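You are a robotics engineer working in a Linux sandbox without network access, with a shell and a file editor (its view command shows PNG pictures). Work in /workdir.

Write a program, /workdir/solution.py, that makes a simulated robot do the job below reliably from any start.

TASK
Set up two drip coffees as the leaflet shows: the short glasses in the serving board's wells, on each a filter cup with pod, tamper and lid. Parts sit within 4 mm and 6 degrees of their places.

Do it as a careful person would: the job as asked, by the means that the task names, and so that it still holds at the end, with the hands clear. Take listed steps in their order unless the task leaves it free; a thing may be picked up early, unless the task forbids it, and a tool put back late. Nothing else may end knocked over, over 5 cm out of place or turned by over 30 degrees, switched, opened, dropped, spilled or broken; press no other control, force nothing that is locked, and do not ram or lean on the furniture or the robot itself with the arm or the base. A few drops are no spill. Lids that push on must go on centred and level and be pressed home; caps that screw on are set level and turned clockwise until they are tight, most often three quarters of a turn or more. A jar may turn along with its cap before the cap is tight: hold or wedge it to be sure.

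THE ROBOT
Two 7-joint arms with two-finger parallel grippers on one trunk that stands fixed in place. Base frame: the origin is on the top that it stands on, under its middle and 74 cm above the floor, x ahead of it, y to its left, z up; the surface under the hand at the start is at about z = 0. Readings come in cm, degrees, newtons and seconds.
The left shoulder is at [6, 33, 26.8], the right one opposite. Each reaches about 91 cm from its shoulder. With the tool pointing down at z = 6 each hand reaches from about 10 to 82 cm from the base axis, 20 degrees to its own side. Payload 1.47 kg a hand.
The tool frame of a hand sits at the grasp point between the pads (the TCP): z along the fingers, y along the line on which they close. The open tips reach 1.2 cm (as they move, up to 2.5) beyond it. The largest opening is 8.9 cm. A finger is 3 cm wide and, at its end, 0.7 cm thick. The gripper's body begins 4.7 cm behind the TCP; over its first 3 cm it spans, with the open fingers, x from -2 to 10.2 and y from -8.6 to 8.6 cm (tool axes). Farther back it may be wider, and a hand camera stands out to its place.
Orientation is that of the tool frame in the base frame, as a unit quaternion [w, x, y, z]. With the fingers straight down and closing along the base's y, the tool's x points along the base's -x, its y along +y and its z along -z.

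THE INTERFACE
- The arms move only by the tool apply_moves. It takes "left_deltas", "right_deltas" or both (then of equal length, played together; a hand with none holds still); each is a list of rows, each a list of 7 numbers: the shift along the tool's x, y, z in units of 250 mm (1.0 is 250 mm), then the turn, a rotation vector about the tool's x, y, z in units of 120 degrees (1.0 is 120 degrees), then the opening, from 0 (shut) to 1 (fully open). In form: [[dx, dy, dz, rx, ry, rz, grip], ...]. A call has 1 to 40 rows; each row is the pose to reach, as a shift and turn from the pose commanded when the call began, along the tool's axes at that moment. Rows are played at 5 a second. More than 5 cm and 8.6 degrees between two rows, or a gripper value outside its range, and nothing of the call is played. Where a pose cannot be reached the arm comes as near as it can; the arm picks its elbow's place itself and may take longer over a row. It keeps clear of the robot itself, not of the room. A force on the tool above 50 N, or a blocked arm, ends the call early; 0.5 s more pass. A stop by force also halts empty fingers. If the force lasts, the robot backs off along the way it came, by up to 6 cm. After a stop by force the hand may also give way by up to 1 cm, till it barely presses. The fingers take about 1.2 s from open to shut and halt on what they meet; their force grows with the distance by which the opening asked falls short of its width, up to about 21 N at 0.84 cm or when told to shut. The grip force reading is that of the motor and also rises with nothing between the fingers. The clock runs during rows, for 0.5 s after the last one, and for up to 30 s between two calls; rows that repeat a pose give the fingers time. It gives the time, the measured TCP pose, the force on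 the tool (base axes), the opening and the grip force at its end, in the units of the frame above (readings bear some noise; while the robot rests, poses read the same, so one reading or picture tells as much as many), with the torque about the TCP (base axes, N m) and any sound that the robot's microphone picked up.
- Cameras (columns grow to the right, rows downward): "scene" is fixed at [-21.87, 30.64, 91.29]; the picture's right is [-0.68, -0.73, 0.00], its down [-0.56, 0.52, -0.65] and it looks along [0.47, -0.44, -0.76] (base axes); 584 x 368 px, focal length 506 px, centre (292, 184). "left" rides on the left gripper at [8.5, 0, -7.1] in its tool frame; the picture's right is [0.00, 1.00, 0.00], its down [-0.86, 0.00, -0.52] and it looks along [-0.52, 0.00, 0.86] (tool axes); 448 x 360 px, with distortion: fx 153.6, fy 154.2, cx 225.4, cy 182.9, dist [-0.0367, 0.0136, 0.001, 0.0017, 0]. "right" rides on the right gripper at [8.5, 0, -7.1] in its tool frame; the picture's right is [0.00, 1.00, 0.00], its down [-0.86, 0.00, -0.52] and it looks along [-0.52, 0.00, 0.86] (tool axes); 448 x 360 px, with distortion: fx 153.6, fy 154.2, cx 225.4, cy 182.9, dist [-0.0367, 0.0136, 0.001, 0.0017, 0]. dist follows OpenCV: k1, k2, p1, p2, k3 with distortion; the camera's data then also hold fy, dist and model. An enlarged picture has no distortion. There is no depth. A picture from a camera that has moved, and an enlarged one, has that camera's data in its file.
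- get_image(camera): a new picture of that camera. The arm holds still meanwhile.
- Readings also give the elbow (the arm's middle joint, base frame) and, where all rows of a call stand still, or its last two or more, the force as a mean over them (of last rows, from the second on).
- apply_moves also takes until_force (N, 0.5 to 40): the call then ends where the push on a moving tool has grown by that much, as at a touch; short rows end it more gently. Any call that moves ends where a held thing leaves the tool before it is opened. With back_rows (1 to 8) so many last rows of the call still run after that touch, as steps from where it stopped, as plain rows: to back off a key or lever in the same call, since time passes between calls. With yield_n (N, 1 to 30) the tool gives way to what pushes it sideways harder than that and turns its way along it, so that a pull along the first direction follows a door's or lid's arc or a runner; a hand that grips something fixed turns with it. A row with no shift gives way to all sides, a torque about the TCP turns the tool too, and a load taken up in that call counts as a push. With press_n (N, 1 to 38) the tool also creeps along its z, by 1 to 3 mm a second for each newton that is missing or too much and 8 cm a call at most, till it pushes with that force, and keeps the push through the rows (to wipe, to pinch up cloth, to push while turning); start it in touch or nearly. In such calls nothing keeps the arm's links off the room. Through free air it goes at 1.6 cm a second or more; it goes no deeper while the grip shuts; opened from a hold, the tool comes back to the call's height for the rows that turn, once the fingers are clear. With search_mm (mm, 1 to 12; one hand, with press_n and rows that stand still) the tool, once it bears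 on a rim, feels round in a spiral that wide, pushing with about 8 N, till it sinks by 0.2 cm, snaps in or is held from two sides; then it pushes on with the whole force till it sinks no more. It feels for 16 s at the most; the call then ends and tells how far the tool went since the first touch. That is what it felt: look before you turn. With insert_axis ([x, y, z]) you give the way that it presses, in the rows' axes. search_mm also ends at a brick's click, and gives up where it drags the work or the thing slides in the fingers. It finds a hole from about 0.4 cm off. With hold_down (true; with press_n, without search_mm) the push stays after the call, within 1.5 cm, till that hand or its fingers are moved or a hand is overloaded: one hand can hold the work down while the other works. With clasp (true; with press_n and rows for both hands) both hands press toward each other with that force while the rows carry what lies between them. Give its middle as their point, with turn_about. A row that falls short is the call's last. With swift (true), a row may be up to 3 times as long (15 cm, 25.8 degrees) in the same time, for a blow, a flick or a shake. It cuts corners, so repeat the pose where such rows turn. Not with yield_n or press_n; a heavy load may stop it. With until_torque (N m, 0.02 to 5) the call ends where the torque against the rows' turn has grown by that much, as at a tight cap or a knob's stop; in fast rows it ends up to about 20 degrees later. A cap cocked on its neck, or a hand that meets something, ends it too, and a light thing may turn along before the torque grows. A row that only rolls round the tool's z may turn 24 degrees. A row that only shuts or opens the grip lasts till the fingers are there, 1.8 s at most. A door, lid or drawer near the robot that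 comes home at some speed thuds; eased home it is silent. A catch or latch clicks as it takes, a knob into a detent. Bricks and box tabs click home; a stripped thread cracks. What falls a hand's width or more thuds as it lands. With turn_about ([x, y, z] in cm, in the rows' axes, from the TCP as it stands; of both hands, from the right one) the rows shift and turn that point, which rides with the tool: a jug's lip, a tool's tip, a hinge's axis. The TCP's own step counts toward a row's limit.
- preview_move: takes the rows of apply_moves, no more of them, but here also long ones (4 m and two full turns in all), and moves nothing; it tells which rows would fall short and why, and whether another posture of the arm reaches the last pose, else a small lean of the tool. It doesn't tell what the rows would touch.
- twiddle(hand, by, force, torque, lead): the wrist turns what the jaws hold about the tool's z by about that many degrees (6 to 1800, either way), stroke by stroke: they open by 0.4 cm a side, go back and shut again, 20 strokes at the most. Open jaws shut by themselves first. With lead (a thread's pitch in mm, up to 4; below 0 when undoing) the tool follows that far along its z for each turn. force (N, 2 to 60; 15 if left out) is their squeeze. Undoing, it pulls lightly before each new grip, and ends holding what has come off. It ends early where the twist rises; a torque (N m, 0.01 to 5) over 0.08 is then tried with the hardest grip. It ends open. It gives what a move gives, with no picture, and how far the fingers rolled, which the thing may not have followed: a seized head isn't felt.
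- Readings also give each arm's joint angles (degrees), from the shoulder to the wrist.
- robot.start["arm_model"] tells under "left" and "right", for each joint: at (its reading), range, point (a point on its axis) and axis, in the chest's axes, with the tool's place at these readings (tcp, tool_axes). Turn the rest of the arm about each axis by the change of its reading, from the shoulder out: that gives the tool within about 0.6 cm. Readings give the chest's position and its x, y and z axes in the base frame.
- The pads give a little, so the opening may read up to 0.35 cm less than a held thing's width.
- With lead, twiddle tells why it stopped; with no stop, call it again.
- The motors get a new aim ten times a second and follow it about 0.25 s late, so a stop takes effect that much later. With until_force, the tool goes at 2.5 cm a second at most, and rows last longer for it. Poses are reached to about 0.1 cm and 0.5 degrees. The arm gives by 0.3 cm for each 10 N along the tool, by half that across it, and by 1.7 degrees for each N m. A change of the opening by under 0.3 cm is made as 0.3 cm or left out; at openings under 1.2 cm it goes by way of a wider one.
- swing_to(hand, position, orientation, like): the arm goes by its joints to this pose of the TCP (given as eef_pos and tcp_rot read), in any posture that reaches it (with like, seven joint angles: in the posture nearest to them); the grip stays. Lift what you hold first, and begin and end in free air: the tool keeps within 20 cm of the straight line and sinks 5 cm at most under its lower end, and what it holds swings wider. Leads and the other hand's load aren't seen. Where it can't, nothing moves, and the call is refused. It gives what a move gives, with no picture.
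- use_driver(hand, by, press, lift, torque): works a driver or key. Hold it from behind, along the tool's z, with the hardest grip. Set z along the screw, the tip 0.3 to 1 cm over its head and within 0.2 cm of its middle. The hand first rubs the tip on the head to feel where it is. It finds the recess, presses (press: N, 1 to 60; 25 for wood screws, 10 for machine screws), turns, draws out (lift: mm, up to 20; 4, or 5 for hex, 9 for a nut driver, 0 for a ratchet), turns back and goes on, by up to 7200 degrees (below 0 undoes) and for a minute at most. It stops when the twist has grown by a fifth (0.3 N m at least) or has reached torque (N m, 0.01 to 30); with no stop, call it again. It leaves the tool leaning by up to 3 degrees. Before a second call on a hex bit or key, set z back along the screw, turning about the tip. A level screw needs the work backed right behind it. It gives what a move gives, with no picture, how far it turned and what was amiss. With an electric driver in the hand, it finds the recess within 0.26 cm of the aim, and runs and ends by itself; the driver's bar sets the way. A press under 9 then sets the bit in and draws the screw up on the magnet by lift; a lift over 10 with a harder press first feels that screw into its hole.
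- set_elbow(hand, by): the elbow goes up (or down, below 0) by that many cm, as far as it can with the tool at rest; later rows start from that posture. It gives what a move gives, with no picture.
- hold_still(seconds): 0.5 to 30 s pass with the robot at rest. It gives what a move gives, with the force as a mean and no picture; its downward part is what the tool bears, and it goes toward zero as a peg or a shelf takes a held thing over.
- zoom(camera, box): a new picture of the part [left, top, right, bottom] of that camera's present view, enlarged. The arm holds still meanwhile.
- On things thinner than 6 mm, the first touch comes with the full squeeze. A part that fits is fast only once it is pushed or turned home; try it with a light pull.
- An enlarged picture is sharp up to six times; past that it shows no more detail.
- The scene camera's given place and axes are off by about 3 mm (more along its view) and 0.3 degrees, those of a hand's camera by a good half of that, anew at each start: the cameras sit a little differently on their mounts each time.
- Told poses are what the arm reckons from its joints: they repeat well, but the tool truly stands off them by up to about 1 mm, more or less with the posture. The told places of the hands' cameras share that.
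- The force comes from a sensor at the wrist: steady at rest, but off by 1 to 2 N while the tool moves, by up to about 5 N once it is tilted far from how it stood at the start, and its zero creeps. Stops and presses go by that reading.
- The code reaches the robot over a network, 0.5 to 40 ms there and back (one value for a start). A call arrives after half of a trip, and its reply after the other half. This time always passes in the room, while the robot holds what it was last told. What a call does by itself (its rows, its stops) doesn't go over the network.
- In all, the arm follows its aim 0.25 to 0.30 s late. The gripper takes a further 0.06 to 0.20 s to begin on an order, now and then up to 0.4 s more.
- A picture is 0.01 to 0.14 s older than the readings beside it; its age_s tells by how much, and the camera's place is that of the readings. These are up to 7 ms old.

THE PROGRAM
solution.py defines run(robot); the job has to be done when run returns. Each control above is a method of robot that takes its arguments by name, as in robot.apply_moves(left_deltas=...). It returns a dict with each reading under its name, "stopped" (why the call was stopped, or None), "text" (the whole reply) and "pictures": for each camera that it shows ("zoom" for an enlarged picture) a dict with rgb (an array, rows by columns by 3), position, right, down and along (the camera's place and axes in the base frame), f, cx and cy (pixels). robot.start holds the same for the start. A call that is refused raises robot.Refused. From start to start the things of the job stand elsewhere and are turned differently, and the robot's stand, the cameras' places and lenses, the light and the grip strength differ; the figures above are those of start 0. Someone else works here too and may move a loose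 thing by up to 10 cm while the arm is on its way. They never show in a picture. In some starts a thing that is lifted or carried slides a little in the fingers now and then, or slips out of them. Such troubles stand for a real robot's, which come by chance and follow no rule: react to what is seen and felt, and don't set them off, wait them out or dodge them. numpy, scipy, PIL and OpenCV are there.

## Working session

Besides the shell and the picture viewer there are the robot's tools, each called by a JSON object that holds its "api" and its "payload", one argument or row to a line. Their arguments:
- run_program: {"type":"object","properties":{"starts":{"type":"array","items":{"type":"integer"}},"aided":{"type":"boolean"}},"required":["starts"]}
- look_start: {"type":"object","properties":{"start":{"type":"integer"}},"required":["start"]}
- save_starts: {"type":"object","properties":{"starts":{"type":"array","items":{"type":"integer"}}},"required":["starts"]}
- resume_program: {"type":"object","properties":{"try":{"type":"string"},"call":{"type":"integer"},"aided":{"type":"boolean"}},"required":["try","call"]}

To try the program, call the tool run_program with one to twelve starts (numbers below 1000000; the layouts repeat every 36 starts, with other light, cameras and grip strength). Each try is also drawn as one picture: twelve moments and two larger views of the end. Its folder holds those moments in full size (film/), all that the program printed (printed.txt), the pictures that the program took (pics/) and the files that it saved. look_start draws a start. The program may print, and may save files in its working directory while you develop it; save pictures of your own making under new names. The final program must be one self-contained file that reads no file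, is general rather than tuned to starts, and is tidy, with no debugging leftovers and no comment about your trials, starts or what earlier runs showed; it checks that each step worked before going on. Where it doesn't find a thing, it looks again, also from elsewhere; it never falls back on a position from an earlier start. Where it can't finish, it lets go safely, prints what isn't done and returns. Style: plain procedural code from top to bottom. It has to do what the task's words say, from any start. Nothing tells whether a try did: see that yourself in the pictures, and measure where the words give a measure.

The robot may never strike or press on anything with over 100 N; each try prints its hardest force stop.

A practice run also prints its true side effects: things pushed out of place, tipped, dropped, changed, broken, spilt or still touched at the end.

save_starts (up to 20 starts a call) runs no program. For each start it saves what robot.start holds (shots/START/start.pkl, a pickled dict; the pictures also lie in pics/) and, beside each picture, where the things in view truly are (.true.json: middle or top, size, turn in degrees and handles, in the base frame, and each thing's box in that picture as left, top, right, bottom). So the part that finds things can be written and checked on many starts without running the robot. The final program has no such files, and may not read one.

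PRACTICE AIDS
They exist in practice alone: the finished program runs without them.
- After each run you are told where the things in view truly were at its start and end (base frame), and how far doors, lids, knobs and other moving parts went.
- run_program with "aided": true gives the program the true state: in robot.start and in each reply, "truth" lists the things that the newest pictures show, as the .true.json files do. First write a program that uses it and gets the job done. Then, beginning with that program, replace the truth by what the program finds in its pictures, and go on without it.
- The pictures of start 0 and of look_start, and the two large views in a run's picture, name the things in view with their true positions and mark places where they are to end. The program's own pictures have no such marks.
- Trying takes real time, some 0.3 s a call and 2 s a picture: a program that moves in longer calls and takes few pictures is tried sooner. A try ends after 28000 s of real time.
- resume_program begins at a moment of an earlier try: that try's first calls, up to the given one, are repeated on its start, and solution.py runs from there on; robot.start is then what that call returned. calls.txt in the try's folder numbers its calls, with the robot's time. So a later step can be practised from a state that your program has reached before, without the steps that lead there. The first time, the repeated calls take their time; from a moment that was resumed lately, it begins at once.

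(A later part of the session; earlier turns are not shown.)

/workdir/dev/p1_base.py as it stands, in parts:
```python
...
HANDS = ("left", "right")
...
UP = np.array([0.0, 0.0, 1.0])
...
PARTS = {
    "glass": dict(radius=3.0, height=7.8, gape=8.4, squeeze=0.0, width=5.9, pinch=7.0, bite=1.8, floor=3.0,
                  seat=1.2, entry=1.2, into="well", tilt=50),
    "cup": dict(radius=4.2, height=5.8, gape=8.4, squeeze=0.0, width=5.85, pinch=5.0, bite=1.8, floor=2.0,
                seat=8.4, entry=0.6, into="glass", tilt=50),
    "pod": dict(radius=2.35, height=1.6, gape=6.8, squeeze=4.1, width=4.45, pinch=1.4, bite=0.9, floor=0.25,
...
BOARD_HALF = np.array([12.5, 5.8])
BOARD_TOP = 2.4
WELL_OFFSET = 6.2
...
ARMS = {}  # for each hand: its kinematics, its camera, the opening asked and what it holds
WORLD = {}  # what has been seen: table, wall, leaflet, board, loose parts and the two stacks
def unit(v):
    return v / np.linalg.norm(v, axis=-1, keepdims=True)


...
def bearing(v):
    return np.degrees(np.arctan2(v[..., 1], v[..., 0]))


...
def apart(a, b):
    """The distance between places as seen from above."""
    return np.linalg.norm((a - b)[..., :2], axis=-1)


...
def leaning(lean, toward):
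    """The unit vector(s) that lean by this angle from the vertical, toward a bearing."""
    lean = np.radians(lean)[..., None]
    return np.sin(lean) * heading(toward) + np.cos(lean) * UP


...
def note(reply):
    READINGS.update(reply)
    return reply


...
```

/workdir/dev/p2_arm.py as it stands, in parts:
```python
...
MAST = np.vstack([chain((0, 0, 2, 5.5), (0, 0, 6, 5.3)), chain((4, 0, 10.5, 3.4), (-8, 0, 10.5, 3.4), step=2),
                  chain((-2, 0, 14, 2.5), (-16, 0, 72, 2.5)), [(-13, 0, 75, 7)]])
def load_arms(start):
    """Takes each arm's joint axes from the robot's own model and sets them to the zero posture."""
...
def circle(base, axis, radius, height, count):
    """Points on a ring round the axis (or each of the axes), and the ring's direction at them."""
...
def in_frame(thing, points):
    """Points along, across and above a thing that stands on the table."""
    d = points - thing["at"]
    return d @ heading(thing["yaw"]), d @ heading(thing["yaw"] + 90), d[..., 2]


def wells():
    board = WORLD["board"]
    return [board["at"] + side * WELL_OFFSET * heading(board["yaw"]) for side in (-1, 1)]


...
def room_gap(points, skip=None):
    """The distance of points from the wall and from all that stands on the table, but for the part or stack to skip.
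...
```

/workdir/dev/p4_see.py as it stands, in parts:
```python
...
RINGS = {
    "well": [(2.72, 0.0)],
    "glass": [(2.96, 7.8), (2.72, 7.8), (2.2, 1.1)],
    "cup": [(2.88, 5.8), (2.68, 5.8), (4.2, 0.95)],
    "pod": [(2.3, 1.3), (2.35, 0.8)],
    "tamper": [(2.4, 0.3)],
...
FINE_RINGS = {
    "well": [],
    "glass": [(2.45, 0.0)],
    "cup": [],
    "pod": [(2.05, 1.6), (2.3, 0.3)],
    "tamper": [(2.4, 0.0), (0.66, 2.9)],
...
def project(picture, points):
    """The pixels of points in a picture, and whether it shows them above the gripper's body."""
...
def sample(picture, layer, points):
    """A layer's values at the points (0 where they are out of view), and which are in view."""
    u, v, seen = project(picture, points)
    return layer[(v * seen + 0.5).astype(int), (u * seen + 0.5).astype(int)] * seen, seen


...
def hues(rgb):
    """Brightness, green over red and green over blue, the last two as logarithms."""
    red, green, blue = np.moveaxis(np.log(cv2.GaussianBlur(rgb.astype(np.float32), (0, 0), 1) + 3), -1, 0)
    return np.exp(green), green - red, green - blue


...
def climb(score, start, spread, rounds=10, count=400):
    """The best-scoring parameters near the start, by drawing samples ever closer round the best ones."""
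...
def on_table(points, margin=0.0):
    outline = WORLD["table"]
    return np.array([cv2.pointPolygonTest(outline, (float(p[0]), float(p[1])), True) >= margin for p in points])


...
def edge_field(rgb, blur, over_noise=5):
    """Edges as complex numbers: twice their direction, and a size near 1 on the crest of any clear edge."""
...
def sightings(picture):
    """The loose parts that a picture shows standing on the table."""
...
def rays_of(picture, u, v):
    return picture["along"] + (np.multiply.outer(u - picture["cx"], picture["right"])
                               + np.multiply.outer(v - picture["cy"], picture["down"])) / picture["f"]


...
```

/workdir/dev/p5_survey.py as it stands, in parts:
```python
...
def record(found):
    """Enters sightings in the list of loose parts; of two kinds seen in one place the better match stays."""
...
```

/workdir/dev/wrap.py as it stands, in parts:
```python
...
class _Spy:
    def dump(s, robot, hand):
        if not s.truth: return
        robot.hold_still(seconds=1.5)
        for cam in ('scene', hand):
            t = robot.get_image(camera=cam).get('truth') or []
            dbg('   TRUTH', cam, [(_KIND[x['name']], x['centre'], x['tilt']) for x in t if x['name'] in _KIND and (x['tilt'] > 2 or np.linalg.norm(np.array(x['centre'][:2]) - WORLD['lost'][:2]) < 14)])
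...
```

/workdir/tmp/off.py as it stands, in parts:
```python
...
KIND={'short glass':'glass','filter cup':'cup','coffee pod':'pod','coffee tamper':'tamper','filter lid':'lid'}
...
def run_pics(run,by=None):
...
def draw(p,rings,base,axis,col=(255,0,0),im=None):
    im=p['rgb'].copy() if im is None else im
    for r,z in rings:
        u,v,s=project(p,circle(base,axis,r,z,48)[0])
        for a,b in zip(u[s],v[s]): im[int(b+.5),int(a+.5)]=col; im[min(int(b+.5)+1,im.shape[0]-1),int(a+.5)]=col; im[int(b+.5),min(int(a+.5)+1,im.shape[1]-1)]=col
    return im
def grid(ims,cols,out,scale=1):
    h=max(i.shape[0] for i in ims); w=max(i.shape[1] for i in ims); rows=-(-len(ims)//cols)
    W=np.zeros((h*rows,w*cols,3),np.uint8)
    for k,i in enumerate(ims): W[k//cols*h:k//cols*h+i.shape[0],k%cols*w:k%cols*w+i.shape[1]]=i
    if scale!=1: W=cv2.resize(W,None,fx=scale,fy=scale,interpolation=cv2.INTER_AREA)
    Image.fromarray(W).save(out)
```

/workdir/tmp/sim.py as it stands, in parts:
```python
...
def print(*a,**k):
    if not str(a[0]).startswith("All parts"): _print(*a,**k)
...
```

```bash
cd /workdir && for r in runs/016_start{36,39,42}; do echo "== $r"; grep -v '^    #' $r/dev.log | sed -n '/DROP/,$p' | grep 'DROP\|TRUTH scene\|FALLEN\|choose\|RELAY\|LOST\|END\|PLACED' | cut -c1-200 | head -60; done; grep -v '^    #' runs/016_start36/dev.log | sed -n '/ 195.2\]/,/ 260/p' | cut -c1-200 | head -40
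```

```text
== runs/016_start36
[  54.9] DROP glass 40.89 [18.57  6.67 18.25]
[  56.8] LOST glass [17.56  2.18 16.64] False
[  56.8]    TRUTH scene [('glass', [23.3, 16.1, 2.8], 86), ('pod', [19.3, -9.1, 0.8], 0)]
[ 120.5] FALLEN glass 52 0.22 [23.2 16.2  3.2 85.8 63.5] 0.17 [ 21.3  16.    5.7 101.  332.1] 0.16 [ 24.8  14.1   5.6  74.1 159.8] 0.16 [ 25.1  17.3   2.6  74.5 160.5]
[ 120.5] choose glass 3.56 right [ 16.9  -18.33   0.  ] 12 [ 53. -48.  -0. 164.   0.  76.   1.]
[ 164.0] PLACED glass rel [-0.15 -0.22 -0.06] abs [-0.15 -0.22] lean 0.52
[ 184.3] PLACED glass rel [-0.11 -0.11 -0.07] abs [-0.11 -0.11] lean 0.43
[ 184.3] choose glass 14.49 left [21.47 12.69  2.87] 46 [  34.  -24.  -30.  167.   30.   55. -129.]
[ 208.4] RELAY [ 20. -28.   0.] 5.78
[ 216.2] choose glass 5.10 right [ 20. -28.   0.] 24 [ 20. -42.   1. 161.  -0.  85.  -2.]
[ 248.3] PLACED glass rel [-0.09 -0.15 -0.06] abs [-0.09 -0.15] lean 1.53
[ 248.3] choose cup 0.03 right [ 36.17 -40.58   0.  ] 0 [-14. -22.  -0. 157.  -0.  45.   1.]
[ 261.3] DROP cup 10.98 [ 38.13 -44.45  14.3 ]
[ 262.2] LOST cup [ 36.16 -40.72  12.61] False
[ 262.2]    TRUTH scene [('cup', [48.9, -49.7, 3.6], 104), ('pod', [38.9, -29.5, 0.8], 0)]
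[ 332.6] FALLEN cup 52 0.30 [ 30.4   8.9   6.3 109.7 101.4] 0.28 [ 32.4   9.4   6.4 109.5  99. ] 0.28 [ 28.6   8.2   5.  109.8  98.3] 0.21 [ 48.7 -49.4   2.5  40.7 153. ]
[ 332.6] choose cup 0.23 left [31.07 33.16  0.  ] 0 [ -0. -44.   0. 161.   0.  63.  -0.]
[ 368.5] PLACED cup rel [-0.01  0.02  0.1 ] abs [-0.1  -0.13] lean 0.41
[ 368.5] choose cup inf
[ 372.9] END [('cup', [48.9, -49.7, 3.6], 104)]
== runs/016_start39
[  82.4] DROP glass 33.02 [ 41.73 -31.54  17.08]
[  84.2] LOST glass [ 37.42 -32.75  16.58] False
[  84.2]    TRUTH scene [('glass', [45.5, -14.2, 2.7], 86), ('tamper', [27.0, -28.6, 1.5], 0)]
[ 146.4] FALLEN glass 37 0.18 [ 45.8 -14.2   2.6  85.6  20.6] 0.13 [ 46.4 -13.7   1.9  16.2 311.8] 0.13 [ 45.5 -14.    3.1  92.7 196.3] 0.13 [ 45.9 -13.8   4.5  45.1 200.6]
[ 146.4] choose glass 1.16 left [13.31 -9.78  0.  ] 0 [ 80.  -2.  -0. 130.   0.  52.  20.]
[ 187.8] PLACED glass rel [-0.01 -0.05 -0.12] abs [-0.01 -0.05] lean 0.03
[ 187.8] choose glass 35.73 right [ 42.13 -15.53   2.26] -75 [ 25.  18.  -1. 116.   3.  56.   1.]
[ 211.0] RELAY [ 56. -56.   0.] 9.28
[ 219.5] choose glass 1.05 right [ 56. -56.   0.] 0 [-25.  19.  -0. 104.   0.  58.  -2.]
[ 251.4] PLACED glass rel [ 0.01  0.08 -0.13] abs [0.01 0.08] lean 0.31
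[ 251.4] choose cup 0.06 right [ 55.61 -35.27   0.  ] 0 [ -3.  12.  -0. 119.   0.  48.  -3.]
[ 265.1] DROP cup 13.12 [ 56.99 -35.15  12.8 ]
[ 266.3] LOST cup [ 55.61 -35.48  12.52] False
[ 266.3]    TRUTH scene [('cup', [66.2, -33.1, 2.9], 0)]
[ 271.6] choose cup 0.04 right [ 66.29 -32.84   0.  ] 0 [ 0. 31. -0. 91.  0. 58.  0.]
[ 298.8] PLACED cup rel [-0.08  0.08  0.13] abs [-0.09  0.03] lean 0.71
[ 298.8] choose cup 4.40 left [ 6.28 13.3   0.  ] -12 [ 92. -42.   5. 168.  -4.  64. 149.]
[ 332.7] PLACED cup rel [-0.06 -0.04  0.08] abs [-0.04  0.04] lean 0.26
[ 332.7] choose pod 0.56 right [ 41.41 -10.78   0.  ] 0 [ 32.   4.  -0. 138.   0.  38.   2.]
[ 352.8] DROP pod 23.14 [ 45.66 -10.23   9.49]
[ 354.3] LOST pod [ 42.15 -10.73   8.96] False
[ 354.3]    TRUTH scene [('glass', [31.6, -14.9, 5.1], 0), ('pod', [46.4, -9.7, 0.8], 0), ('cup', [31.5, -14.8, 11.3], 0)]
[ 366.6] choose pod 0.03 left [46.75 -9.85  0.  ] 0 [46. 32. -0. 97.  0. 51.  1.]
[ 391.5] PLACED pod rel [0.11 0.01 0.2 ] abs [0.02 0.03] lean 0.54
[ 391.5] choose pod 2.83 left [ 18.38 -18.69   0.  ] -12 [ 77.  16.  -0. 126.  -4.  26.  13.]
[ 415.7] PLACED pod rel [-0.   -0.08  0.29] abs [-0.05 -0.04] lean 1.00
[ 415.7] choose tamper 0.04 left [37.9  3.6  0. ] 0 [ 43.   5.  -0. 135.   0.  41.  -2.]
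[ 431.3] DROP tamper 40.74 [37.    1.1  12.38]
[ 433.4] LOST tamper [37.92  3.58 10.03] False
[ 433.4]    TRUTH scene [('tamper', [37.4, 1.1, 1.5], 0)]
[ 438.4] choose tamper 0.02 left [37.51  1.15  0.  ] 0 [ 45.   7.  -0. 132.   0.  41.   0.]
[ 447.1] LOST tamper [37.62  1.05  9.87] False
[ 447.1]    TRUTH scene [('cup', [24.8, -4.4, 11.3], 0), ('tamper', [39.0, 1.2, 1.5], 0), ('glass', [24.8, -4.4, 5.1], 0)]
[ 452.9] choose tamper 0.03 left [39.2   1.08  0.  ] 0 [ 44.   9.  -0. 129.   0.  42.  -1.]
[ 481.1] PLACED tamper rel [-0.04 -0.17  0.07] abs [-0.13 -0.14] lean 0.16
[ 481.1] choose tamper 0.07 left [ 27.06 -28.68   0.  ] 0 [71. 43. -0. 76.  0. 61.  4.]
[ 512.0] PLACED tamper rel [-0.09 -0.16 -0.04] abs [-0.14 -0.12] lean 1.50
[ 512.0] choose lid 0.03 left [29.39 15.84  0.  ] 0 [ 36. -23.  -0. 163.  -0.  41.  -1.]
[ 523.8] DROP lid -21.87 [27.   19.03 10.25]
[ 525.1] LOST lid [29.41 15.79 10.19] False
[ 525.1]    TRUTH scene [('lid', [26.5, 19.7, 1.5], 0)]
[ 535.5] choose lid 0.05 right [ 57.29 -19.67   0.  ] 0 [ 15.  20.  -0. 113.   0.  47.  -0.]
[ 561.9] PLACED lid rel [-0.01 -0.02  0.03] abs [-0.1   0.01] lean 1.93
[ 561.9] choose lid 0.07 right [26.45 19.81  0.  ] 0 [ 69.  26.  -0. 103.   0.  50.   1.]
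[ 587.9] PLACED lid rel [ 0.01 -0.01 -0.  ] abs [-0.03  0.02] lean 1.37
[ 593.7] END []
== runs/016_start42
[  70.8] DROP glass 44.03 [ 50.38 -50.89  18.93]
[  72.9] LOST glass [ 52.69 -51.66  16.54] False
[  72.9]    TRUTH scene [('glass', [61.1, -55.7, 2.8], 86)]
[ 142.7] FALLEN glass 47 0.24 [ 60.9 -55.7   3.1  85.8 336.9] 0.20 [ 58.9 -56.7   6.4 100.2  67.6] 0.18 [ 62.1 -57.5   0.7  79.8  72. ] 0.17 [ 60.9 -55.8   6.8  45.  153.6]
[ 142.7] choose glass 1.02 right [16.31  3.83  0.  ] 0 [ 74. -12.  -0. 141.   0.  51.  -1.]
[ 182.3] PLACED glass rel [ 0.03  0.04 -0.11] abs [0.03 0.04] lean 0.01
[ 182.3] choose glass 27.48 right [ 57.31 -54.19   2.82] -75 [-23.  48.  -0.  66.   1.  76.   0.]
[ 203.3] RELAY [ 56. -56.   0.] 9.28
[ 211.5] choose glass 1.01 right [ 56. -56.   0.] 0 [-25.  19.  -0. 104.   0.  58.  -2.]
[ 240.7] PLACED glass rel [ 0.14 -0.06 -0.09] abs [ 0.14 -0.06] lean 0.09
[ 240.7] choose cup 0.02 right [ 38.4  -53.07   0.  ] 0 [-32.  -8.  -0. 144.   0.  44.  -2.]
[ 255.0] DROP cup -40.44 [ 36.31 -51.18  14.02]
[ 257.0] LOST cup [ 38.52 -53.16  12.62] False
[ 257.0]    TRUTH scene [('cup', [29.4, -45.9, 2.9], 0)]
[ 262.3] choose cup 0.02 right [ 29.11 -45.88   0.  ] 0 [-29. -34.  -0. 165.  -0.  49.   1.]
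[ 286.5] PLACED cup rel [-0.09 -0.01  0.16] abs [-0.06  0.03] lean 0.40
[ 286.5] choose cup 4.56 right [ 14.47 -20.24   0.  ] 24 [ 57. -36.   1. 165.  -1.  75.  -2.]
[ 311.3] PLACED cup rel [-0.04 -0.04 -0.02] abs [ 0.1 -0.1] lean 0.39
[ 311.3] choose pod 0.02 right [33.13  0.59  0.  ] 0 [ 51.   6.  -0. 136.   0.  39.  -1.]
[ 325.1] DROP pod -7.45 [27.86  2.32 11.06]
[ 327.1] LOST pod [32.98  0.78  8.78] False
[ 327.1]    TRUTH scene [('glass', [33.4, -12.6, 5.1], 0), ('pod', [27.7, 1.9, 0.8], 0), ('cup', [33.4, -12.7, 11.3], 0)]
[ 333.1] choose pod 0.02 right [27.57  1.73  0.  ] 0 [ 58.   2.  -0. 140.   0.  38.  -2.]
[ 354.8] PLACED pod rel [-0.06  0.07  0.2 ] abs [-0.11  0.1 ] lean 1.38
[ 354.8] choose pod 4.03 left [ 19.44 -33.79   0.  ] 12 [75. 61.  0. 46. 10. 79. 57.]
[ 383.4] PLACED pod rel [-0.04  0.19  0.15] abs [0.06 0.09] lean 1.30
[ 383.4] choose tamper 0.02 left [48.54 -8.07  0.  ] 0 [44. 31. -0. 96.  0. 53. -1.]
[ 397.7] DROP tamper 43.21 [51.88 -4.37 10.55]
[ 399.8] LOST tamper [48.7  -7.81  9.86] False
[ 399.8]    TRUTH scene [('tamper', [52.5, -4.9, 1.5], 0)]
[ 409.2] choose tamper 0.04 right [24.15 19.75  0.  ] 0 [ 71.  25.  -0. 106.   0.  49.   4.]
[ 443.2] PLACED tamper rel [ 0.1  -0.08  0.09] abs [ 0.04 -0.05] lean 1.69
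[ 443.2] choose tamper 2.93 left [52.27 -4.91  0.  ] 0 [  39.   32.   -0.   94.    0.   54. -126.]
[ 480.3] PLACED tamper rel [0.13 0.28 0.04] abs [0.23 0.18] lean 0.29
[ 480.3] choose lid 0.09 left [46.48  6.3   0.  ] 0 [ 33.  13.  -0. 123.   0.  44. -12.]
[ 494.9] DROP lid -20.84 [47.9   7.18 12.77]
[ 496.3] LOST lid [47.    6.24 10.24] False
[ 496.3]    TRUTH scene [('lid', [45.8, 8.5, 1.5], 0)]
[ 506.1] choose lid 0.09 left [45.64  8.22  0.  ] 0 [ 32.  10.  -0. 127.   0.  43.  -6.]
[ 534.7] PLACED lid rel [ 0.05 -0.01  0.28] abs [-0.    0.03] lean 3.50
[ 534.7] choose lid 0.15 right [ 52.71 -22.34   0.  ] 0 [ 13.  12.  -0. 125.   0.  43.  20.]
[ 563.7] PLACED lid rel [-0.01  0.07  0.03] abs [ 0.08 -0.03] lean 2.88
[ 568.1] END []
[ 195.2]   see glass pick pic 88 moved [ 0.35  0.11 -0.53] lean 80.73 match 0.37 err [0.23, 0.15, 0.17]t86
[ 202.6]   see glass check_grip pic 89 moved [-0.12 -0.18 -0.65] lean 86.76 match 0.28 err [0.1, -0.05, -0.15]t87
[ 202.6]   see glass check_grip pic 90 moved [-0.01  0.24 -0.79] lean 75.84 match 0.28 err [0.25, 0.22, 0.43]t87
[ 208.4] RELAY [ 20. -28.   0.] 5.78
[ 209.8]   see glass check_grip pic 91 moved [-0.53  0.06 -0.25] lean 1.12 match 0.45 err [-0.05, 0.19, 0.09]t1
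[ 209.8]    grip [ 4.84 -0.05  5.72] tilt 46.00
[ 213.5]    lowered, short by 0.09 off [-0.21  0.09]
[ 216.2] choose glass 5.10 right [ 20. -28.   0.] 24 [ 20. -42.   1. 161.  -0.  85.  -2.]
[ 226.4]   see glass pick pic 93 moved [0.27 0.04 0.36] lean 0.45 match 0.48 err [0.13, 0.03, 0.36]t0
[ 232.7]   see glass check_grip pic 94 moved [-0.06 -0.05  0.29] lean 0.89 match 0.40 err [0.08, 0.13, 0.38]t0
[ 232.7]    grip [2.66 0.03 6.46] tilt 24.00
[ 235.1]   see well set_in pic 95 moved [-0.1   0.09  0.4 ] lean 0.01 match 0.92 err [0.05, 0.12, 0.4]t0
[ 238.4]   see glass check_grip pic 96 moved [0.05 0.05 0.04] lean 0.89 match 0.39 err [-0.0, 0.21, 0.5]t1
[ 238.4]    grip [2.71 0.02 6.39] tilt 24.00
[ 244.3]    lowered, short by 0.05 off [0.04 0.  ]
[ 248.3]   see glass set_in pic 97 moved [-0.09 -0.15 -0.06] lean 1.53 match 0.70 err [0.04, 0.03, 0.34]t0
[ 248.3] PLACED glass rel [-0.09 -0.15 -0.06] abs [-0.09 -0.15] lean 1.53
[ 248.3] choose cup 0.03 right [ 36.17 -40.58   0.  ] 0 [-14. -22.  -0. 157.  -0.  45.   1.]
[ 253.3]   see cup pick pic 99 moved [ 0.05 -0.11  0.44] lean 0.29 match 0.77 err [0.04, 0.08, 0.44]t0
[ 261.3] DROP cup 10.98 [ 38.13 -44.45  14.3 ]
[ 262.2] LOST cup [ 36.16 -40.72  12.61] False
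[ 262.2]    TRUTH scene [('cup', [48.9, -49.7, 3.6], 104), ('pod', [38.9, -29.5, 0.8], 0)]
[ 262.2]    TRUTH right [('cup', [48.9, -49.7, 3.6], 104), ('pod', [38.9, -29.5, 0.8], 0)]
[ 267.6] survey [('tamper', [41.4, 10.2], 0.99), ('lid', [45.5, -9.0], 0.71), ('cup', [31.4, 33.2], 1.19), ('pod', [19.4, -8.9], 1.03), ('lid', [49.6, -28.7], 1.06), ('pod', [38.8, -29.4], 0.92), ('ta
[ 269.8] survey [('tamper', [41.4, 10.2], 0.99), ('cup', [31.4, 33.2], 1.19), ('pod', [19.4, -8.9], 1.03), ('pod', [39.1, -29.0], 1.04), ('tamper', [32.1, -20.8], 1.01), ('lid', [49.9, -28.6], 1.04), 
[ 332.6] survey [('lid', [45.4, -9.2], 0.94), ('cup', [31.1, 33.2], 1.21), ('tamper', [41.2, 10.0], 1.04), ('pod', [19.2, -9.0], 1.11), ('glass', [35.1, -26.1], 0.62), ('pod', [39.0, -29.7], 1.04), ('
[ 332.6] FALLEN cup 52 0.30 [ 30.4   8.9   6.3 109.7 101.4] 0.28 [ 32.4   9.4   6.4 109.5  99. ] 0.28 [ 28.6   8.2   5.  109.8  98.3] 0.21 [ 48.7 -49.4   2.5  40.7 153. ]
[ 332.6] choose cup 0.23 left [31.07 33.16  0.  ] 0 [ -0. -44.   0. 161.   0.  63.  -0.]
[ 344.7]   see cup pick pic 153 moved [ 0.02  0.06 -0.01] lean 0.16 match 0.85 err [-0.1, 0.17, -0.01]t0
[ 354.2]   see cup check_grip pic 154 moved [-0.09  0.18 -0.11] lean 0.05 match 0.56 err [0.02, 0.15, -0.05]t0
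[ 354.2]    grip [-0.09 -0.18  5.41] tilt 0.00
[ 356.9]   see glass set_in pic 155 moved [-0.06  0.08 -0.13] lean 0.11 match 0.68 err [0.06, 0.13, -0.13]t0
[ 359.3]   see cup check_grip pic 156 moved [-0.   -0.03  0.01] lean 0.44 match 0.76 err [0.08, 0.05, -0.07]t0
[ 359.3]    grip [-0.07 -0.16  5.4 ] tilt 0.00
[ 364.9]    lowered, short by 0.10 off [ 0.05 -0.09]
[ 368.5]   see cup set_in pic 157 moved [-0.01  0.02  0.1 ] lean 0.41 match 0.77 err [0.08, 0.14, -0.03]t0
[ 368.5] PLACED cup rel [-0.01  0.02  0.1 ] abs [-0.1  -0.13] lean 0.41
[ 368.5] choose cup inf
[ 372.9] END [('cup', [48.9, -49.7, 3.6], 104)]
[ 372.9] real time 429.60 cpu 58.14
```

```bash
cd /workdir && cat > tmp/f0.py <<'EOF'
exec(open('/workdir/tmp/off.py').read())
import re,time
np.set_printoptions(precision=2,suppress=True,linewidth=200)
st=pickle.load(open('shots/0/start.pkl','rb')); note(st); load_arms(st)
CASES=[]
for run in ['runs/014_start46']+sorted(glob.glob('runs/016_*')):
    Wd=pickle.load(open(run+'/world.pkl','rb'))
    cur=None; last=-9
    for x,p in run_pics(run,['survey']):
        if x['n']!=last+1: cur=dict(run=run,world=Wd,pics=[],truth={}); CASES.append(cur)
        last=x['n']; cur['pics'].append(p)
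        for t in x['truth'] or []:
            if t['name'] in KIND: cur['truth'][t['name'],tuple(t['centre'])]=t
CASES=[c for c in CASES if any(t['tilt']>5 for t in c['truth'].values()) and len(c['pics'])>20]
for c in CASES: print(c['run'],len(c['pics']),[t for t in c['truth'].values() if t['tilt']>5])
pickle.dump(CASES,open('tmp/cases.pkl','wb'))
EOF
python3 tmp/f0.py | cut -c1-420
```

```text
runs/014_start46 48 [{'name': 'short glass', 'centre': [36.3, 8.4, 2.8], 'size': [6.0, 5.8, 7.8], 'yaw': -1.0, 'tilt': 86, 'foot_top_z': [-1.3, 6.8]}]
runs/016_start36 52 [{'name': 'short glass', 'centre': [23.3, 16.1, 2.8], 'size': [6.0, 5.8, 7.8], 'yaw': 152.0, 'tilt': 86, 'foot_top_z': [-1.3, 6.8]}]
runs/016_start36 52 [{'name': 'filter cup', 'centre': [48.9, -49.7, 3.6], 'size': [8.4, 8.4, 5.8], 'yaw': -129.0, 'tilt': 104, 'foot_top_z': [-2.9, 10.0]}]
runs/016_start37 39 [{'name': 'short glass', 'centre': [25.3, -33.6, 2.8], 'size': [6.0, 5.8, 7.8], 'yaw': 87.0, 'tilt': 86, 'foot_top_z': [-1.6, 7.2]}]
runs/016_start39 37 [{'name': 'short glass', 'centre': [45.5, -14.2, 2.7], 'size': [6.0, 5.8, 7.8], 'yaw': 113.0, 'tilt': 86, 'foot_top_z': [-1.6, 7.1]}]
runs/016_start40 42 [{'name': 'short glass', 'centre': [78.5, 40.7, 2.8], 'size': [6.0, 5.8, 7.8], 'yaw': -51.0, 'tilt': 86, 'foot_top_z': [-1.1, 6.6]}]
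runs/016_start41 50 [{'name': 'short glass', 'centre': [35.8, 21.4, 2.8], 'size': [6.0, 5.8, 7.8], 'yaw': 96.0, 'tilt': 86, 'foot_top_z': [-1.1, 6.6]}]
runs/016_start42 47 [{'name': 'short glass', 'centre': [61.1, -55.7, 2.8], 'size': [6.0, 5.8, 7.8], 'yaw': -126.0, 'tilt': 86, 'foot_top_z': [-1.2, 6.7]}]
runs/016_start43 45 [{'name': 'short glass', 'centre': [24.9, -27.0, 2.8], 'size': [6.0, 5.8, 7.8], 'yaw': -92.0, 'tilt': 86, 'foot_top_z': [-1.7, 7.2]}]
runs/016_start43 43 [{'name': 'short glass', 'centre': [24.9, -27.0, 2.8], 'size': [6.0, 5.8, 7.8], 'yaw': -92.0, 'tilt': 86, 'foot_top_z': [-1.7, 7.2]}]
runs/016_start43 45 [{'name': 'short glass', 'centre': [24.9, -27.0, 2.8], 'size': [6.0, 5.8, 7.8], 'yaw': -92.0, 'tilt': 86, 'foot_top_z': [-1.7, 7.2]}]
runs/016_start43 42 [{'name': 'short glass', 'centre': [24.9, -27.0, 2.8], 'size': [6.0, 5.8, 7.8], 'yaw': -92.0, 'tilt': 86, 'foot_top_z': [-1.7, 7.2]}]
runs/016_start43 40 [{'name': 'short glass', 'centre': [24.7, -27.5, 2.8], 'size': [6.0, 5.8, 7.8], 'yaw': -100.0, 'tilt': 86, 'foot_top_z': [-1.6, 7.1]}]
runs/016_start43 40 [{'name': 'short glass', 'centre': [24.7, -27.5, 2.8], 'size': [6.0, 5.8, 7.8], 'yaw': -100.0, 'tilt': 86, 'foot_top_z': [-1.6, 7.1]}]
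runs/016_start43 40 [{'name': 'short glass', 'centre': [24.4, -26.5, 2.8], 'size': [6.0, 5.8, 7.8], 'yaw': -108.0, 'tilt': 86, 'foot_top_z': [-0.7, 6.2]}]
runs/016_start45 44 [{'name': 'short glass', 'centre': [7.0, -18.8, 2.8], 'size': [6.0, 5.8, 7.8], 'yaw': -32.0, 'tilt': 86, 'foot_top_z': [-1.5, 7.0]}]
```

```bash
cd /workdir && cat > tmp/f1.py <<'EOF'
exec(open('/workdir/tmp/off.py').read())
CASES=pickle.load(open('tmp/cases.pkl','rb'))
ims=[]
for i in (0,2,3,4,6,8):
    c=CASES[i]; t=[t for t in c['truth'].values() if t['tilt']>5][0]; m=np.array(t['centre'])
    sel=[]
    for p in c['pics']:
        u,v,s=project(p,m)
        if s and 40<u<p['rgb'].shape[1]-40 and 40<v<p['rgb'].shape[0]-40: sel.append((np.linalg.norm(p['position']-m),p,u,v))
    print(c['run'],len(sel),[round(s[0]) for s in sel],p['rgb'].shape,p['f'])
    sel.sort(key=lambda s:s[0])
    for k in range(6):
        if k<len(sel):
            d,p,u,v=sel[k]; h=int(p['f']*7/d)
            im=cv2.getRectSubPix(p['rgb'],(2*h,2*h),(float(u),float(v))); ims.append(cv2.resize(im,(210,210),interpolation=cv2.INTER_CUBIC))
        else: ims.append(np.zeros((210,210,3),np.uint8))
grid(ims,6,'tmp/m.png')
EOF
python3 tmp/f1.py
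```

```text
runs/014_start46 5 [39, 42, 42, 51, 43] (358, 448, 3) 441.8
runs/016_start36 4 [45, 45, 47, 52] (358, 448, 3) 449.6
runs/016_start37 3 [42, 42, 44] (358, 448, 3) 449.6
runs/016_start39 3 [45, 41, 46] (358, 448, 3) 449.6
runs/016_start41 4 [41, 42, 39, 41] (358, 448, 3) 448.4
runs/016_start43 5 [40, 40, 42, 42, 43] (358, 448, 3) 449.6
```

View /workdir/tmp/m.png

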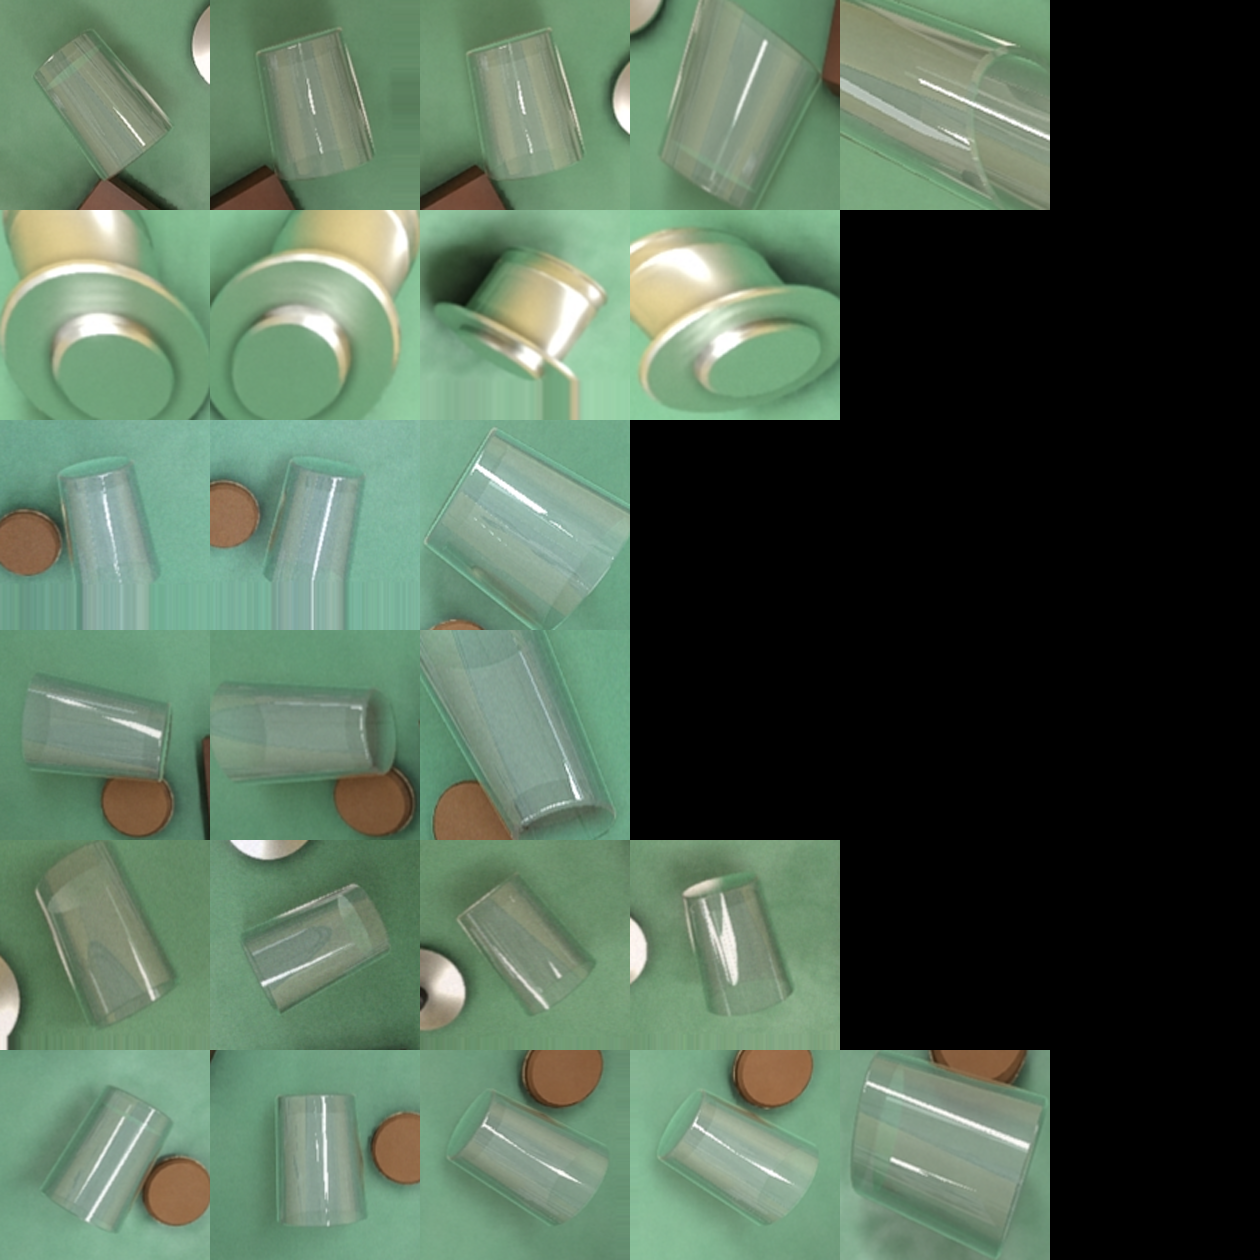

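```bash
cd /workdir && cat > tmp/newfall.py <<'EOF'
def strangeness(picture):
    """What a picture shows that belongs to nothing known: softened edges, sharp edges, and how much less green than the table it is."""
    eye, (rows, columns) = picture["position"], picture["rgb"].shape[:2]
    rays = rays_of(picture, *np.meshgrid(np.arange(2, columns, 4), np.arange(2, rows, 4)))
    heights = np.array([0, 0.8, 1.6, BOARD_TOP, 3.5, 4.5, 6, 7.5, 9, 11, 13, 15])[:, None, None, None]
    points = eye + rays * (heights - eye[2]) / np.minimum(rays[..., 2:], -0.01)
    x, y, z = np.abs(in_frame(WORLD["board"], points))
    off_board = np.where(z < BOARD_TOP + 0.1, np.maximum(x - BOARD_HALF[0], y - BOARD_HALF[1]), 50)
    feet = np.min([apart(points, foot) for foot in [MAST[0, :3]] + [ARMS[hand]["point"][0] for hand in HANDS]], 0) < 8
    known = ((room_gap(points, {}) < 0.4) | feet).any(0) | ~on_table(points[0].reshape(-1, 3), 1).reshape(feet.shape[1:])
    board, face = (off_board < 0.7).any(0), (off_board[3] < -0.7) & (np.hypot(x[3] - WELL_OFFSET, y[3]) > 3.3)
    table, free = (cv2.resize(np.float32(~known & mask), (columns, rows)) for mask in (~board, ~board | face))
    green = hues(picture["rgb"])[1]
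    usual = np.median(green[picture["green"]]) if picture["green"].any() else 0.35
    sharp = edge_field(picture["rgb"], 1.0, 30) * free
    soft = 2 * (cv2.GaussianBlur(sharp.real, (0, 0), 3) + 1j * cv2.GaussianBlur(sharp.imag, (0, 0), 3))
    return dict(picture, soft=soft, sharp=sharp, pale=np.clip((usual - green - P0) / P1, -1, 1) * table)


def outline_match(picture, edges, kind, base, axis):
    """For poses of a part: how well they fit the picture's strange edges and colours, and how much of the part shows."""
    seen = project(picture, base + axis * PARTS[kind]["height"] / 2)[2]
    base, axis = base[seen], axis[seen]
    side = unit(np.cross(axis, picture["position"] - base))[:, None]
    radius, height = np.linspace(*WALLS[kind], 6).T[..., None]
    spine = base[:, None] + axis[:, None] * height
    curves = [circle(base, axis, r, z, 14) for r, z in RINGS[kind] + FINE_RINGS[kind][:1]]
    curves += [(spine + s * side * radius, axis[:, None].repeat(6, 1)) for s in (-1, 1) if kind in LYING]
    points, along = np.concatenate(curves, 2)
    (u, v, _), (u1, v1, _) = project(picture, points), project(picture, points + 0.01 * along)
    found, shown = sample(picture, picture[edges], points)
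    inner = np.hstack([circle(base, axis, r[0] - 0.5, z[0], 8)[0] for r, z in zip(radius, height)])
    outer = np.hstack([spine + s * side * (radius + 0.5) for s in (-1, 1)])
    contrast = sample(picture, picture["pale"], inner)[0].mean(1) - sample(picture, picture["pale"], outer)[0].mean(1)
    result = np.zeros((2, len(seen)))
    result[:, seen] = W * contrast - (found * np.exp(-2j * np.arctan2(v1 - v, u1 - u))).real.mean(1), shown.mean(1)
    return result


def settled(kind, poses):
    """The bases and axes of parts that rest on the table or the board, given x, y of their middles, their lean and its bearing."""
    axis = leaning(poses[:, 2], poses[:, 3])
    base = poses[:, :3] * [1, 1, 0] - axis * PARTS[kind]["height"] / 2
    rims = np.hstack([circle(base, axis, r, z, 24)[0] for r, z in RINGS[kind] + FINE_RINGS[kind] + [(0.0, 0.0)]])
    x, y, z = in_frame(WORLD["board"], rims)
    return base + UP * (BOARD_TOP * (np.abs(x) < BOARD_HALF[0]) * (np.abs(y) < BOARD_HALF[1]) - z).max(1)[:, None], axis


def fallen(pictures, kind):
    """The part of this kind, however it lies or leans, that best explains what is strange in the pictures; else None."""
    pictures = [strangeness(picture) for picture in pictures]

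    def score(poses, edges):
        rests = settled(kind, poses)
        match, shown = sum(outline_match(picture, edges, kind, *rests) for picture in pictures)
        propped = np.minimum(np.abs(poses[:, 2]), np.abs(poses[:, 2] - LYING.get(kind, 0)))
        return match / (shown + 0.5) * (1 - 0.02 * np.minimum(propped, 10))

    spots = np.stack(np.meshgrid(np.arange(-10, 110, 0.6), np.arange(-85, 85, 0.6), [2.0]), -1).reshape(-1, 3)
    odd = [cv2.GaussianBlur(np.abs(p["soft"]) + np.maximum(p["pale"], 0), (0, 0), 16) for p in pictures]
    busy, shown = sum(np.array(sample(picture, layer, spots)) for picture, layer in zip(pictures, odd))
    spots = spots[np.argsort(-busy / (shown + 0.5))[:400], :2]
    rests = [(lean, 360 * k / count) for lean, count in ((0, 1), (18, 6), (36, 10), (LYING.get(kind, 54), 30)) for k in range(count)]
    poses = np.array([(*spot, *rest) for spot in spots for rest in rests])
    rough, fits = np.concatenate([score(batch, "soft") for batch in np.array_split(poses, 10)]), []
    for _ in range(8):
        pose = poses[rough.argmax()]
        rough[(apart(poses[:, :2], pose[:2]) < 2) & (leaning(*poses[:, 2:].T) @ leaning(*pose[2:]) > 0.9)] = -1
        for edges, spread in (("soft", (0.4, 0.4, 4, 10)), ("sharp", (0.2, 0.2, 2, 4))):
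            pose, value = climb(lambda tries: score(tries, edges), pose, spread, 6, 120)
        fits.append((value, pose))
    dbg('FALLEN', kind, len(pictures), *[x for f in sorted(fits, key=lambda f: -f[0])[:4] for x in (float(f[0]), f[1].round(1))])
    value, pose = max(fits, key=lambda fit: fit[0])
    (base,), (axis,) = settled(kind, pose[None])
    return dict(kind=kind, at=base, axis=axis, score=value) if value > 0.1 else None
WALLS = {"glass": [(2.45, 0.0), (2.98, 7.8)], "cup": [(2.88, 1.3), (2.88, 5.8)], "pod": [(2.35, 0.6), (2.35, 1.0)], "tamper": [(2.4, 0.0), (2.4, 0.3)], "lid": [(3.1, 0.7), (3.1, 0.9)]}
LYING = {"glass": 86, "cup": 104}
P0,P1,W=0.07,0.05,0.25
EOF
cat > tmp/f2.py <<'EOF'
exec(open('/workdir/tmp/off.py').read())
import time
if len(sys.argv)<3: exec(open('/workdir/tmp/newfall.py').read())
np.set_printoptions(precision=1,suppress=True,linewidth=200)
def dbg(*a): print('   ',*[f'{x:.2f}' if isinstance(x,float) else x for x in a])
st=pickle.load(open('shots/0/start.pkl','rb')); note(st); load_arms(st)
CASES=pickle.load(open('tmp/cases.pkl','rb'))
def setup(c):
    WORLD.update(c['world']); WORLD.update(stacks=[dict(parts=[]),dict(parts=[])],loose=[])
    for t in c['truth'].values():
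        for w,s in zip(wells(),WORLD['stacks']):
            if apart(np.array(t['centre']),w)<1: s['parts'].append(KIND[t['name']])
    for p in c['pics']: record(sightings(p))
    return [t for t in c['truth'].values() if t['tilt']>5][0]
ims=[]
for i in eval(sys.argv[1]):
    c=CASES[i]; t=setup(c); t0=time.time(); kind=KIND[t['name']]
    print(i,c['run'],t['centre'],t['tilt'],len(WORLD['loose']))
    f=fallen(c['pics'],kind); m=np.array(t['centre'])
    if f: print('    err',f['at']+f['axis']*PARTS[kind]['height']/2-m,'time %.1f'%(time.time()-t0))
    sel=sorted([(np.linalg.norm(p['position']-m),k) for k,p in enumerate(c['pics']) for u,v,s in [project(p,m)] if s and 40<u<408 and 40<v<318])
    for d,k in (sel*2)[:2]:
        p=c['pics'][k]; u,v,_=project(p,m); h=int(p['f']*7/d)
        for im in (draw(p,RINGS[kind]+FINE_RINGS[kind],f['at'],f['axis']) if f else p['rgb'], np.uint8(127+127*strangeness(p)['pale'])[...,None].repeat(3,2)):
            ims.append(cv2.resize(cv2.getRectSubPix(im,(2*h,2*h),(float(u),float(v))),(160,160),interpolation=cv2.INTER_AREA))
grid(ims,8,'tmp/m.png')
EOF
python3 tmp/f2.py '[0,1,2,3,4,5,6,7,8,9,12,15]'
```

```text
0 runs/014_start46 [36.3, 8.4, 2.8] 86 8
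    FALLEN glass 48 0.53 [ 36.2   8.6  85.9 266.6] 0.41 [36.5  8.8 86.5 88.4] 0.41 [36.6  8.8 86.2 88.2] 0.32 [ 36.    8.6  34.9 111.2]
    err [-0.1  0.2 -0.1] time 14.0
1 runs/016_start36 [23.3, 16.1, 2.8] 86 9
    FALLEN glass 52 0.49 [23.  16.4 85.5 63.4] 0.44 [ 23.4  16.5  88.  250.5] 0.40 [ 23.5  16.3  87.8 252.3] 0.38 [ 23.5  16.7  42.2 254. ]
    err [-0.3  0.3 -0.1] time 15.9
2 runs/016_start36 [48.9, -49.7, 3.6] 104 9
    FALLEN cup 52 0.22 [ 47.9 -48.4 106.4 145.1] 0.21 [ 48.2 -50.2 103.7 349.7] 0.21 [ 47.9 -49.5 105.5 175.2] 0.20 [ 47.8 -48.8  41.2 168.6]
    err [-1.   1.3 -0. ] time 15.0
3 runs/016_start37 [25.3, -33.6, 2.8] 86 9
    FALLEN glass 39 0.41 [ 25.3 -33.6  85.9 180.2] 0.39 [ 25.  -33.6  86.    4.8] 0.31 [ 25.  -33.1  36.4 143.4] 0.31 [ 25.  -33.   36.5 142. ]
    err [ 0.  -0.  -0.1] time 11.3
4 runs/016_start39 [45.5, -14.2, 2.7] 86 9
    FALLEN glass 37 0.50 [ 45.7 -14.2  85.9  20.1] 0.42 [ 46.  -13.9  86.1 197.5] 0.42 [ 46.  -13.9  85.9 197.5] 0.39 [ 45.6 -13.8  89.3 197.8]
    err [0.2 0.  0. ] time 10.6
5 runs/016_start40 [78.5, 40.7, 2.8] 86 9
    FALLEN glass 42 0.58 [78.3 40.7 86.2 25.2] 0.50 [ 78.7  40.8  85.8 212.8] 0.49 [ 78.7  40.9  85.6 212.2] 0.49 [ 78.7  40.9  85.9 212.7]
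    err [-0.2  0.  -0.1] time 12.8
6 runs/016_start41 [35.8, 21.4, 2.8] 86 9
    FALLEN glass 50 0.51 [ 36.1  21.3  86.  185.4] 0.47 [35.8 21.4 86.1  6.8] 0.47 [35.8 21.4 85.9  6.9] 0.34 [ 35.3  21.9  40.4 172.1]
    err [ 0.3 -0.1 -0.1] time 14.0
7 runs/016_start42 [61.1, -55.7, 2.8] 86 9
    FALLEN glass 47 0.51 [ 61.  -55.9  85.5 335.4] 0.44 [ 61.3 -55.8  85.8 153. ] 0.37 [ 59.8 -55.   -0.5  20.1] 0.36 [ 61.7 -56.5  48.5 157.1]
    err [-0.1 -0.2 -0.1] time 13.5
8 runs/016_start43 [24.9, -27.0, 2.8] 86 9
    FALLEN glass 45 0.31 [ 24.9 -27.6  86.9 180. ] 0.31 [ 23.3 -27.3  34.5  -6.6] 0.30 [ 24.9 -27.3  88.   -0.2] 0.30 [ 25.9 -28.8  86.2  88. ]
    err [ 0.  -0.6 -0.1] time 12.5
9 runs/016_start43 [24.9, -27.0, 2.8] 86 8
    FALLEN glass 43 0.38 [ 24.7 -27.5  85.8 180.9] 0.35 [ 24.8 -27.1  86.    4.2] 0.30 [ 24.3 -27.7  39.  -14.9] 0.28 [ 25.4 -27.7  33.3 207.8]
    err [-0.2 -0.5 -0.1] time 13.4
12 runs/016_start43 [24.7, -27.5, 2.8] 86 8
    FALLEN glass 40 0.37 [ 24.5 -28.1  86.2 347. ] 0.36 [ 23.2 -27.6  -0.2   7.7] 0.35 [ 24.6 -28.2  86.  172.5] 0.35 [ 24.  -27.8  52.5  -9.5]
    err [-0.2 -0.6 -0.1] time 11.4
15 runs/016_start45 [7.0, -18.8, 2.8] 86 9
    FALLEN glass 44 0.55 [  7.1 -18.9  85.8 234.9] 0.45 [  6.8 -18.7  89.9  56.8] 0.42 [  6.9 -18.9  85.7  51.7] 0.36 [  7.4 -18.9  33.5 274.9]
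    err [ 0.1 -0.1 -0.1] time 13.3
```

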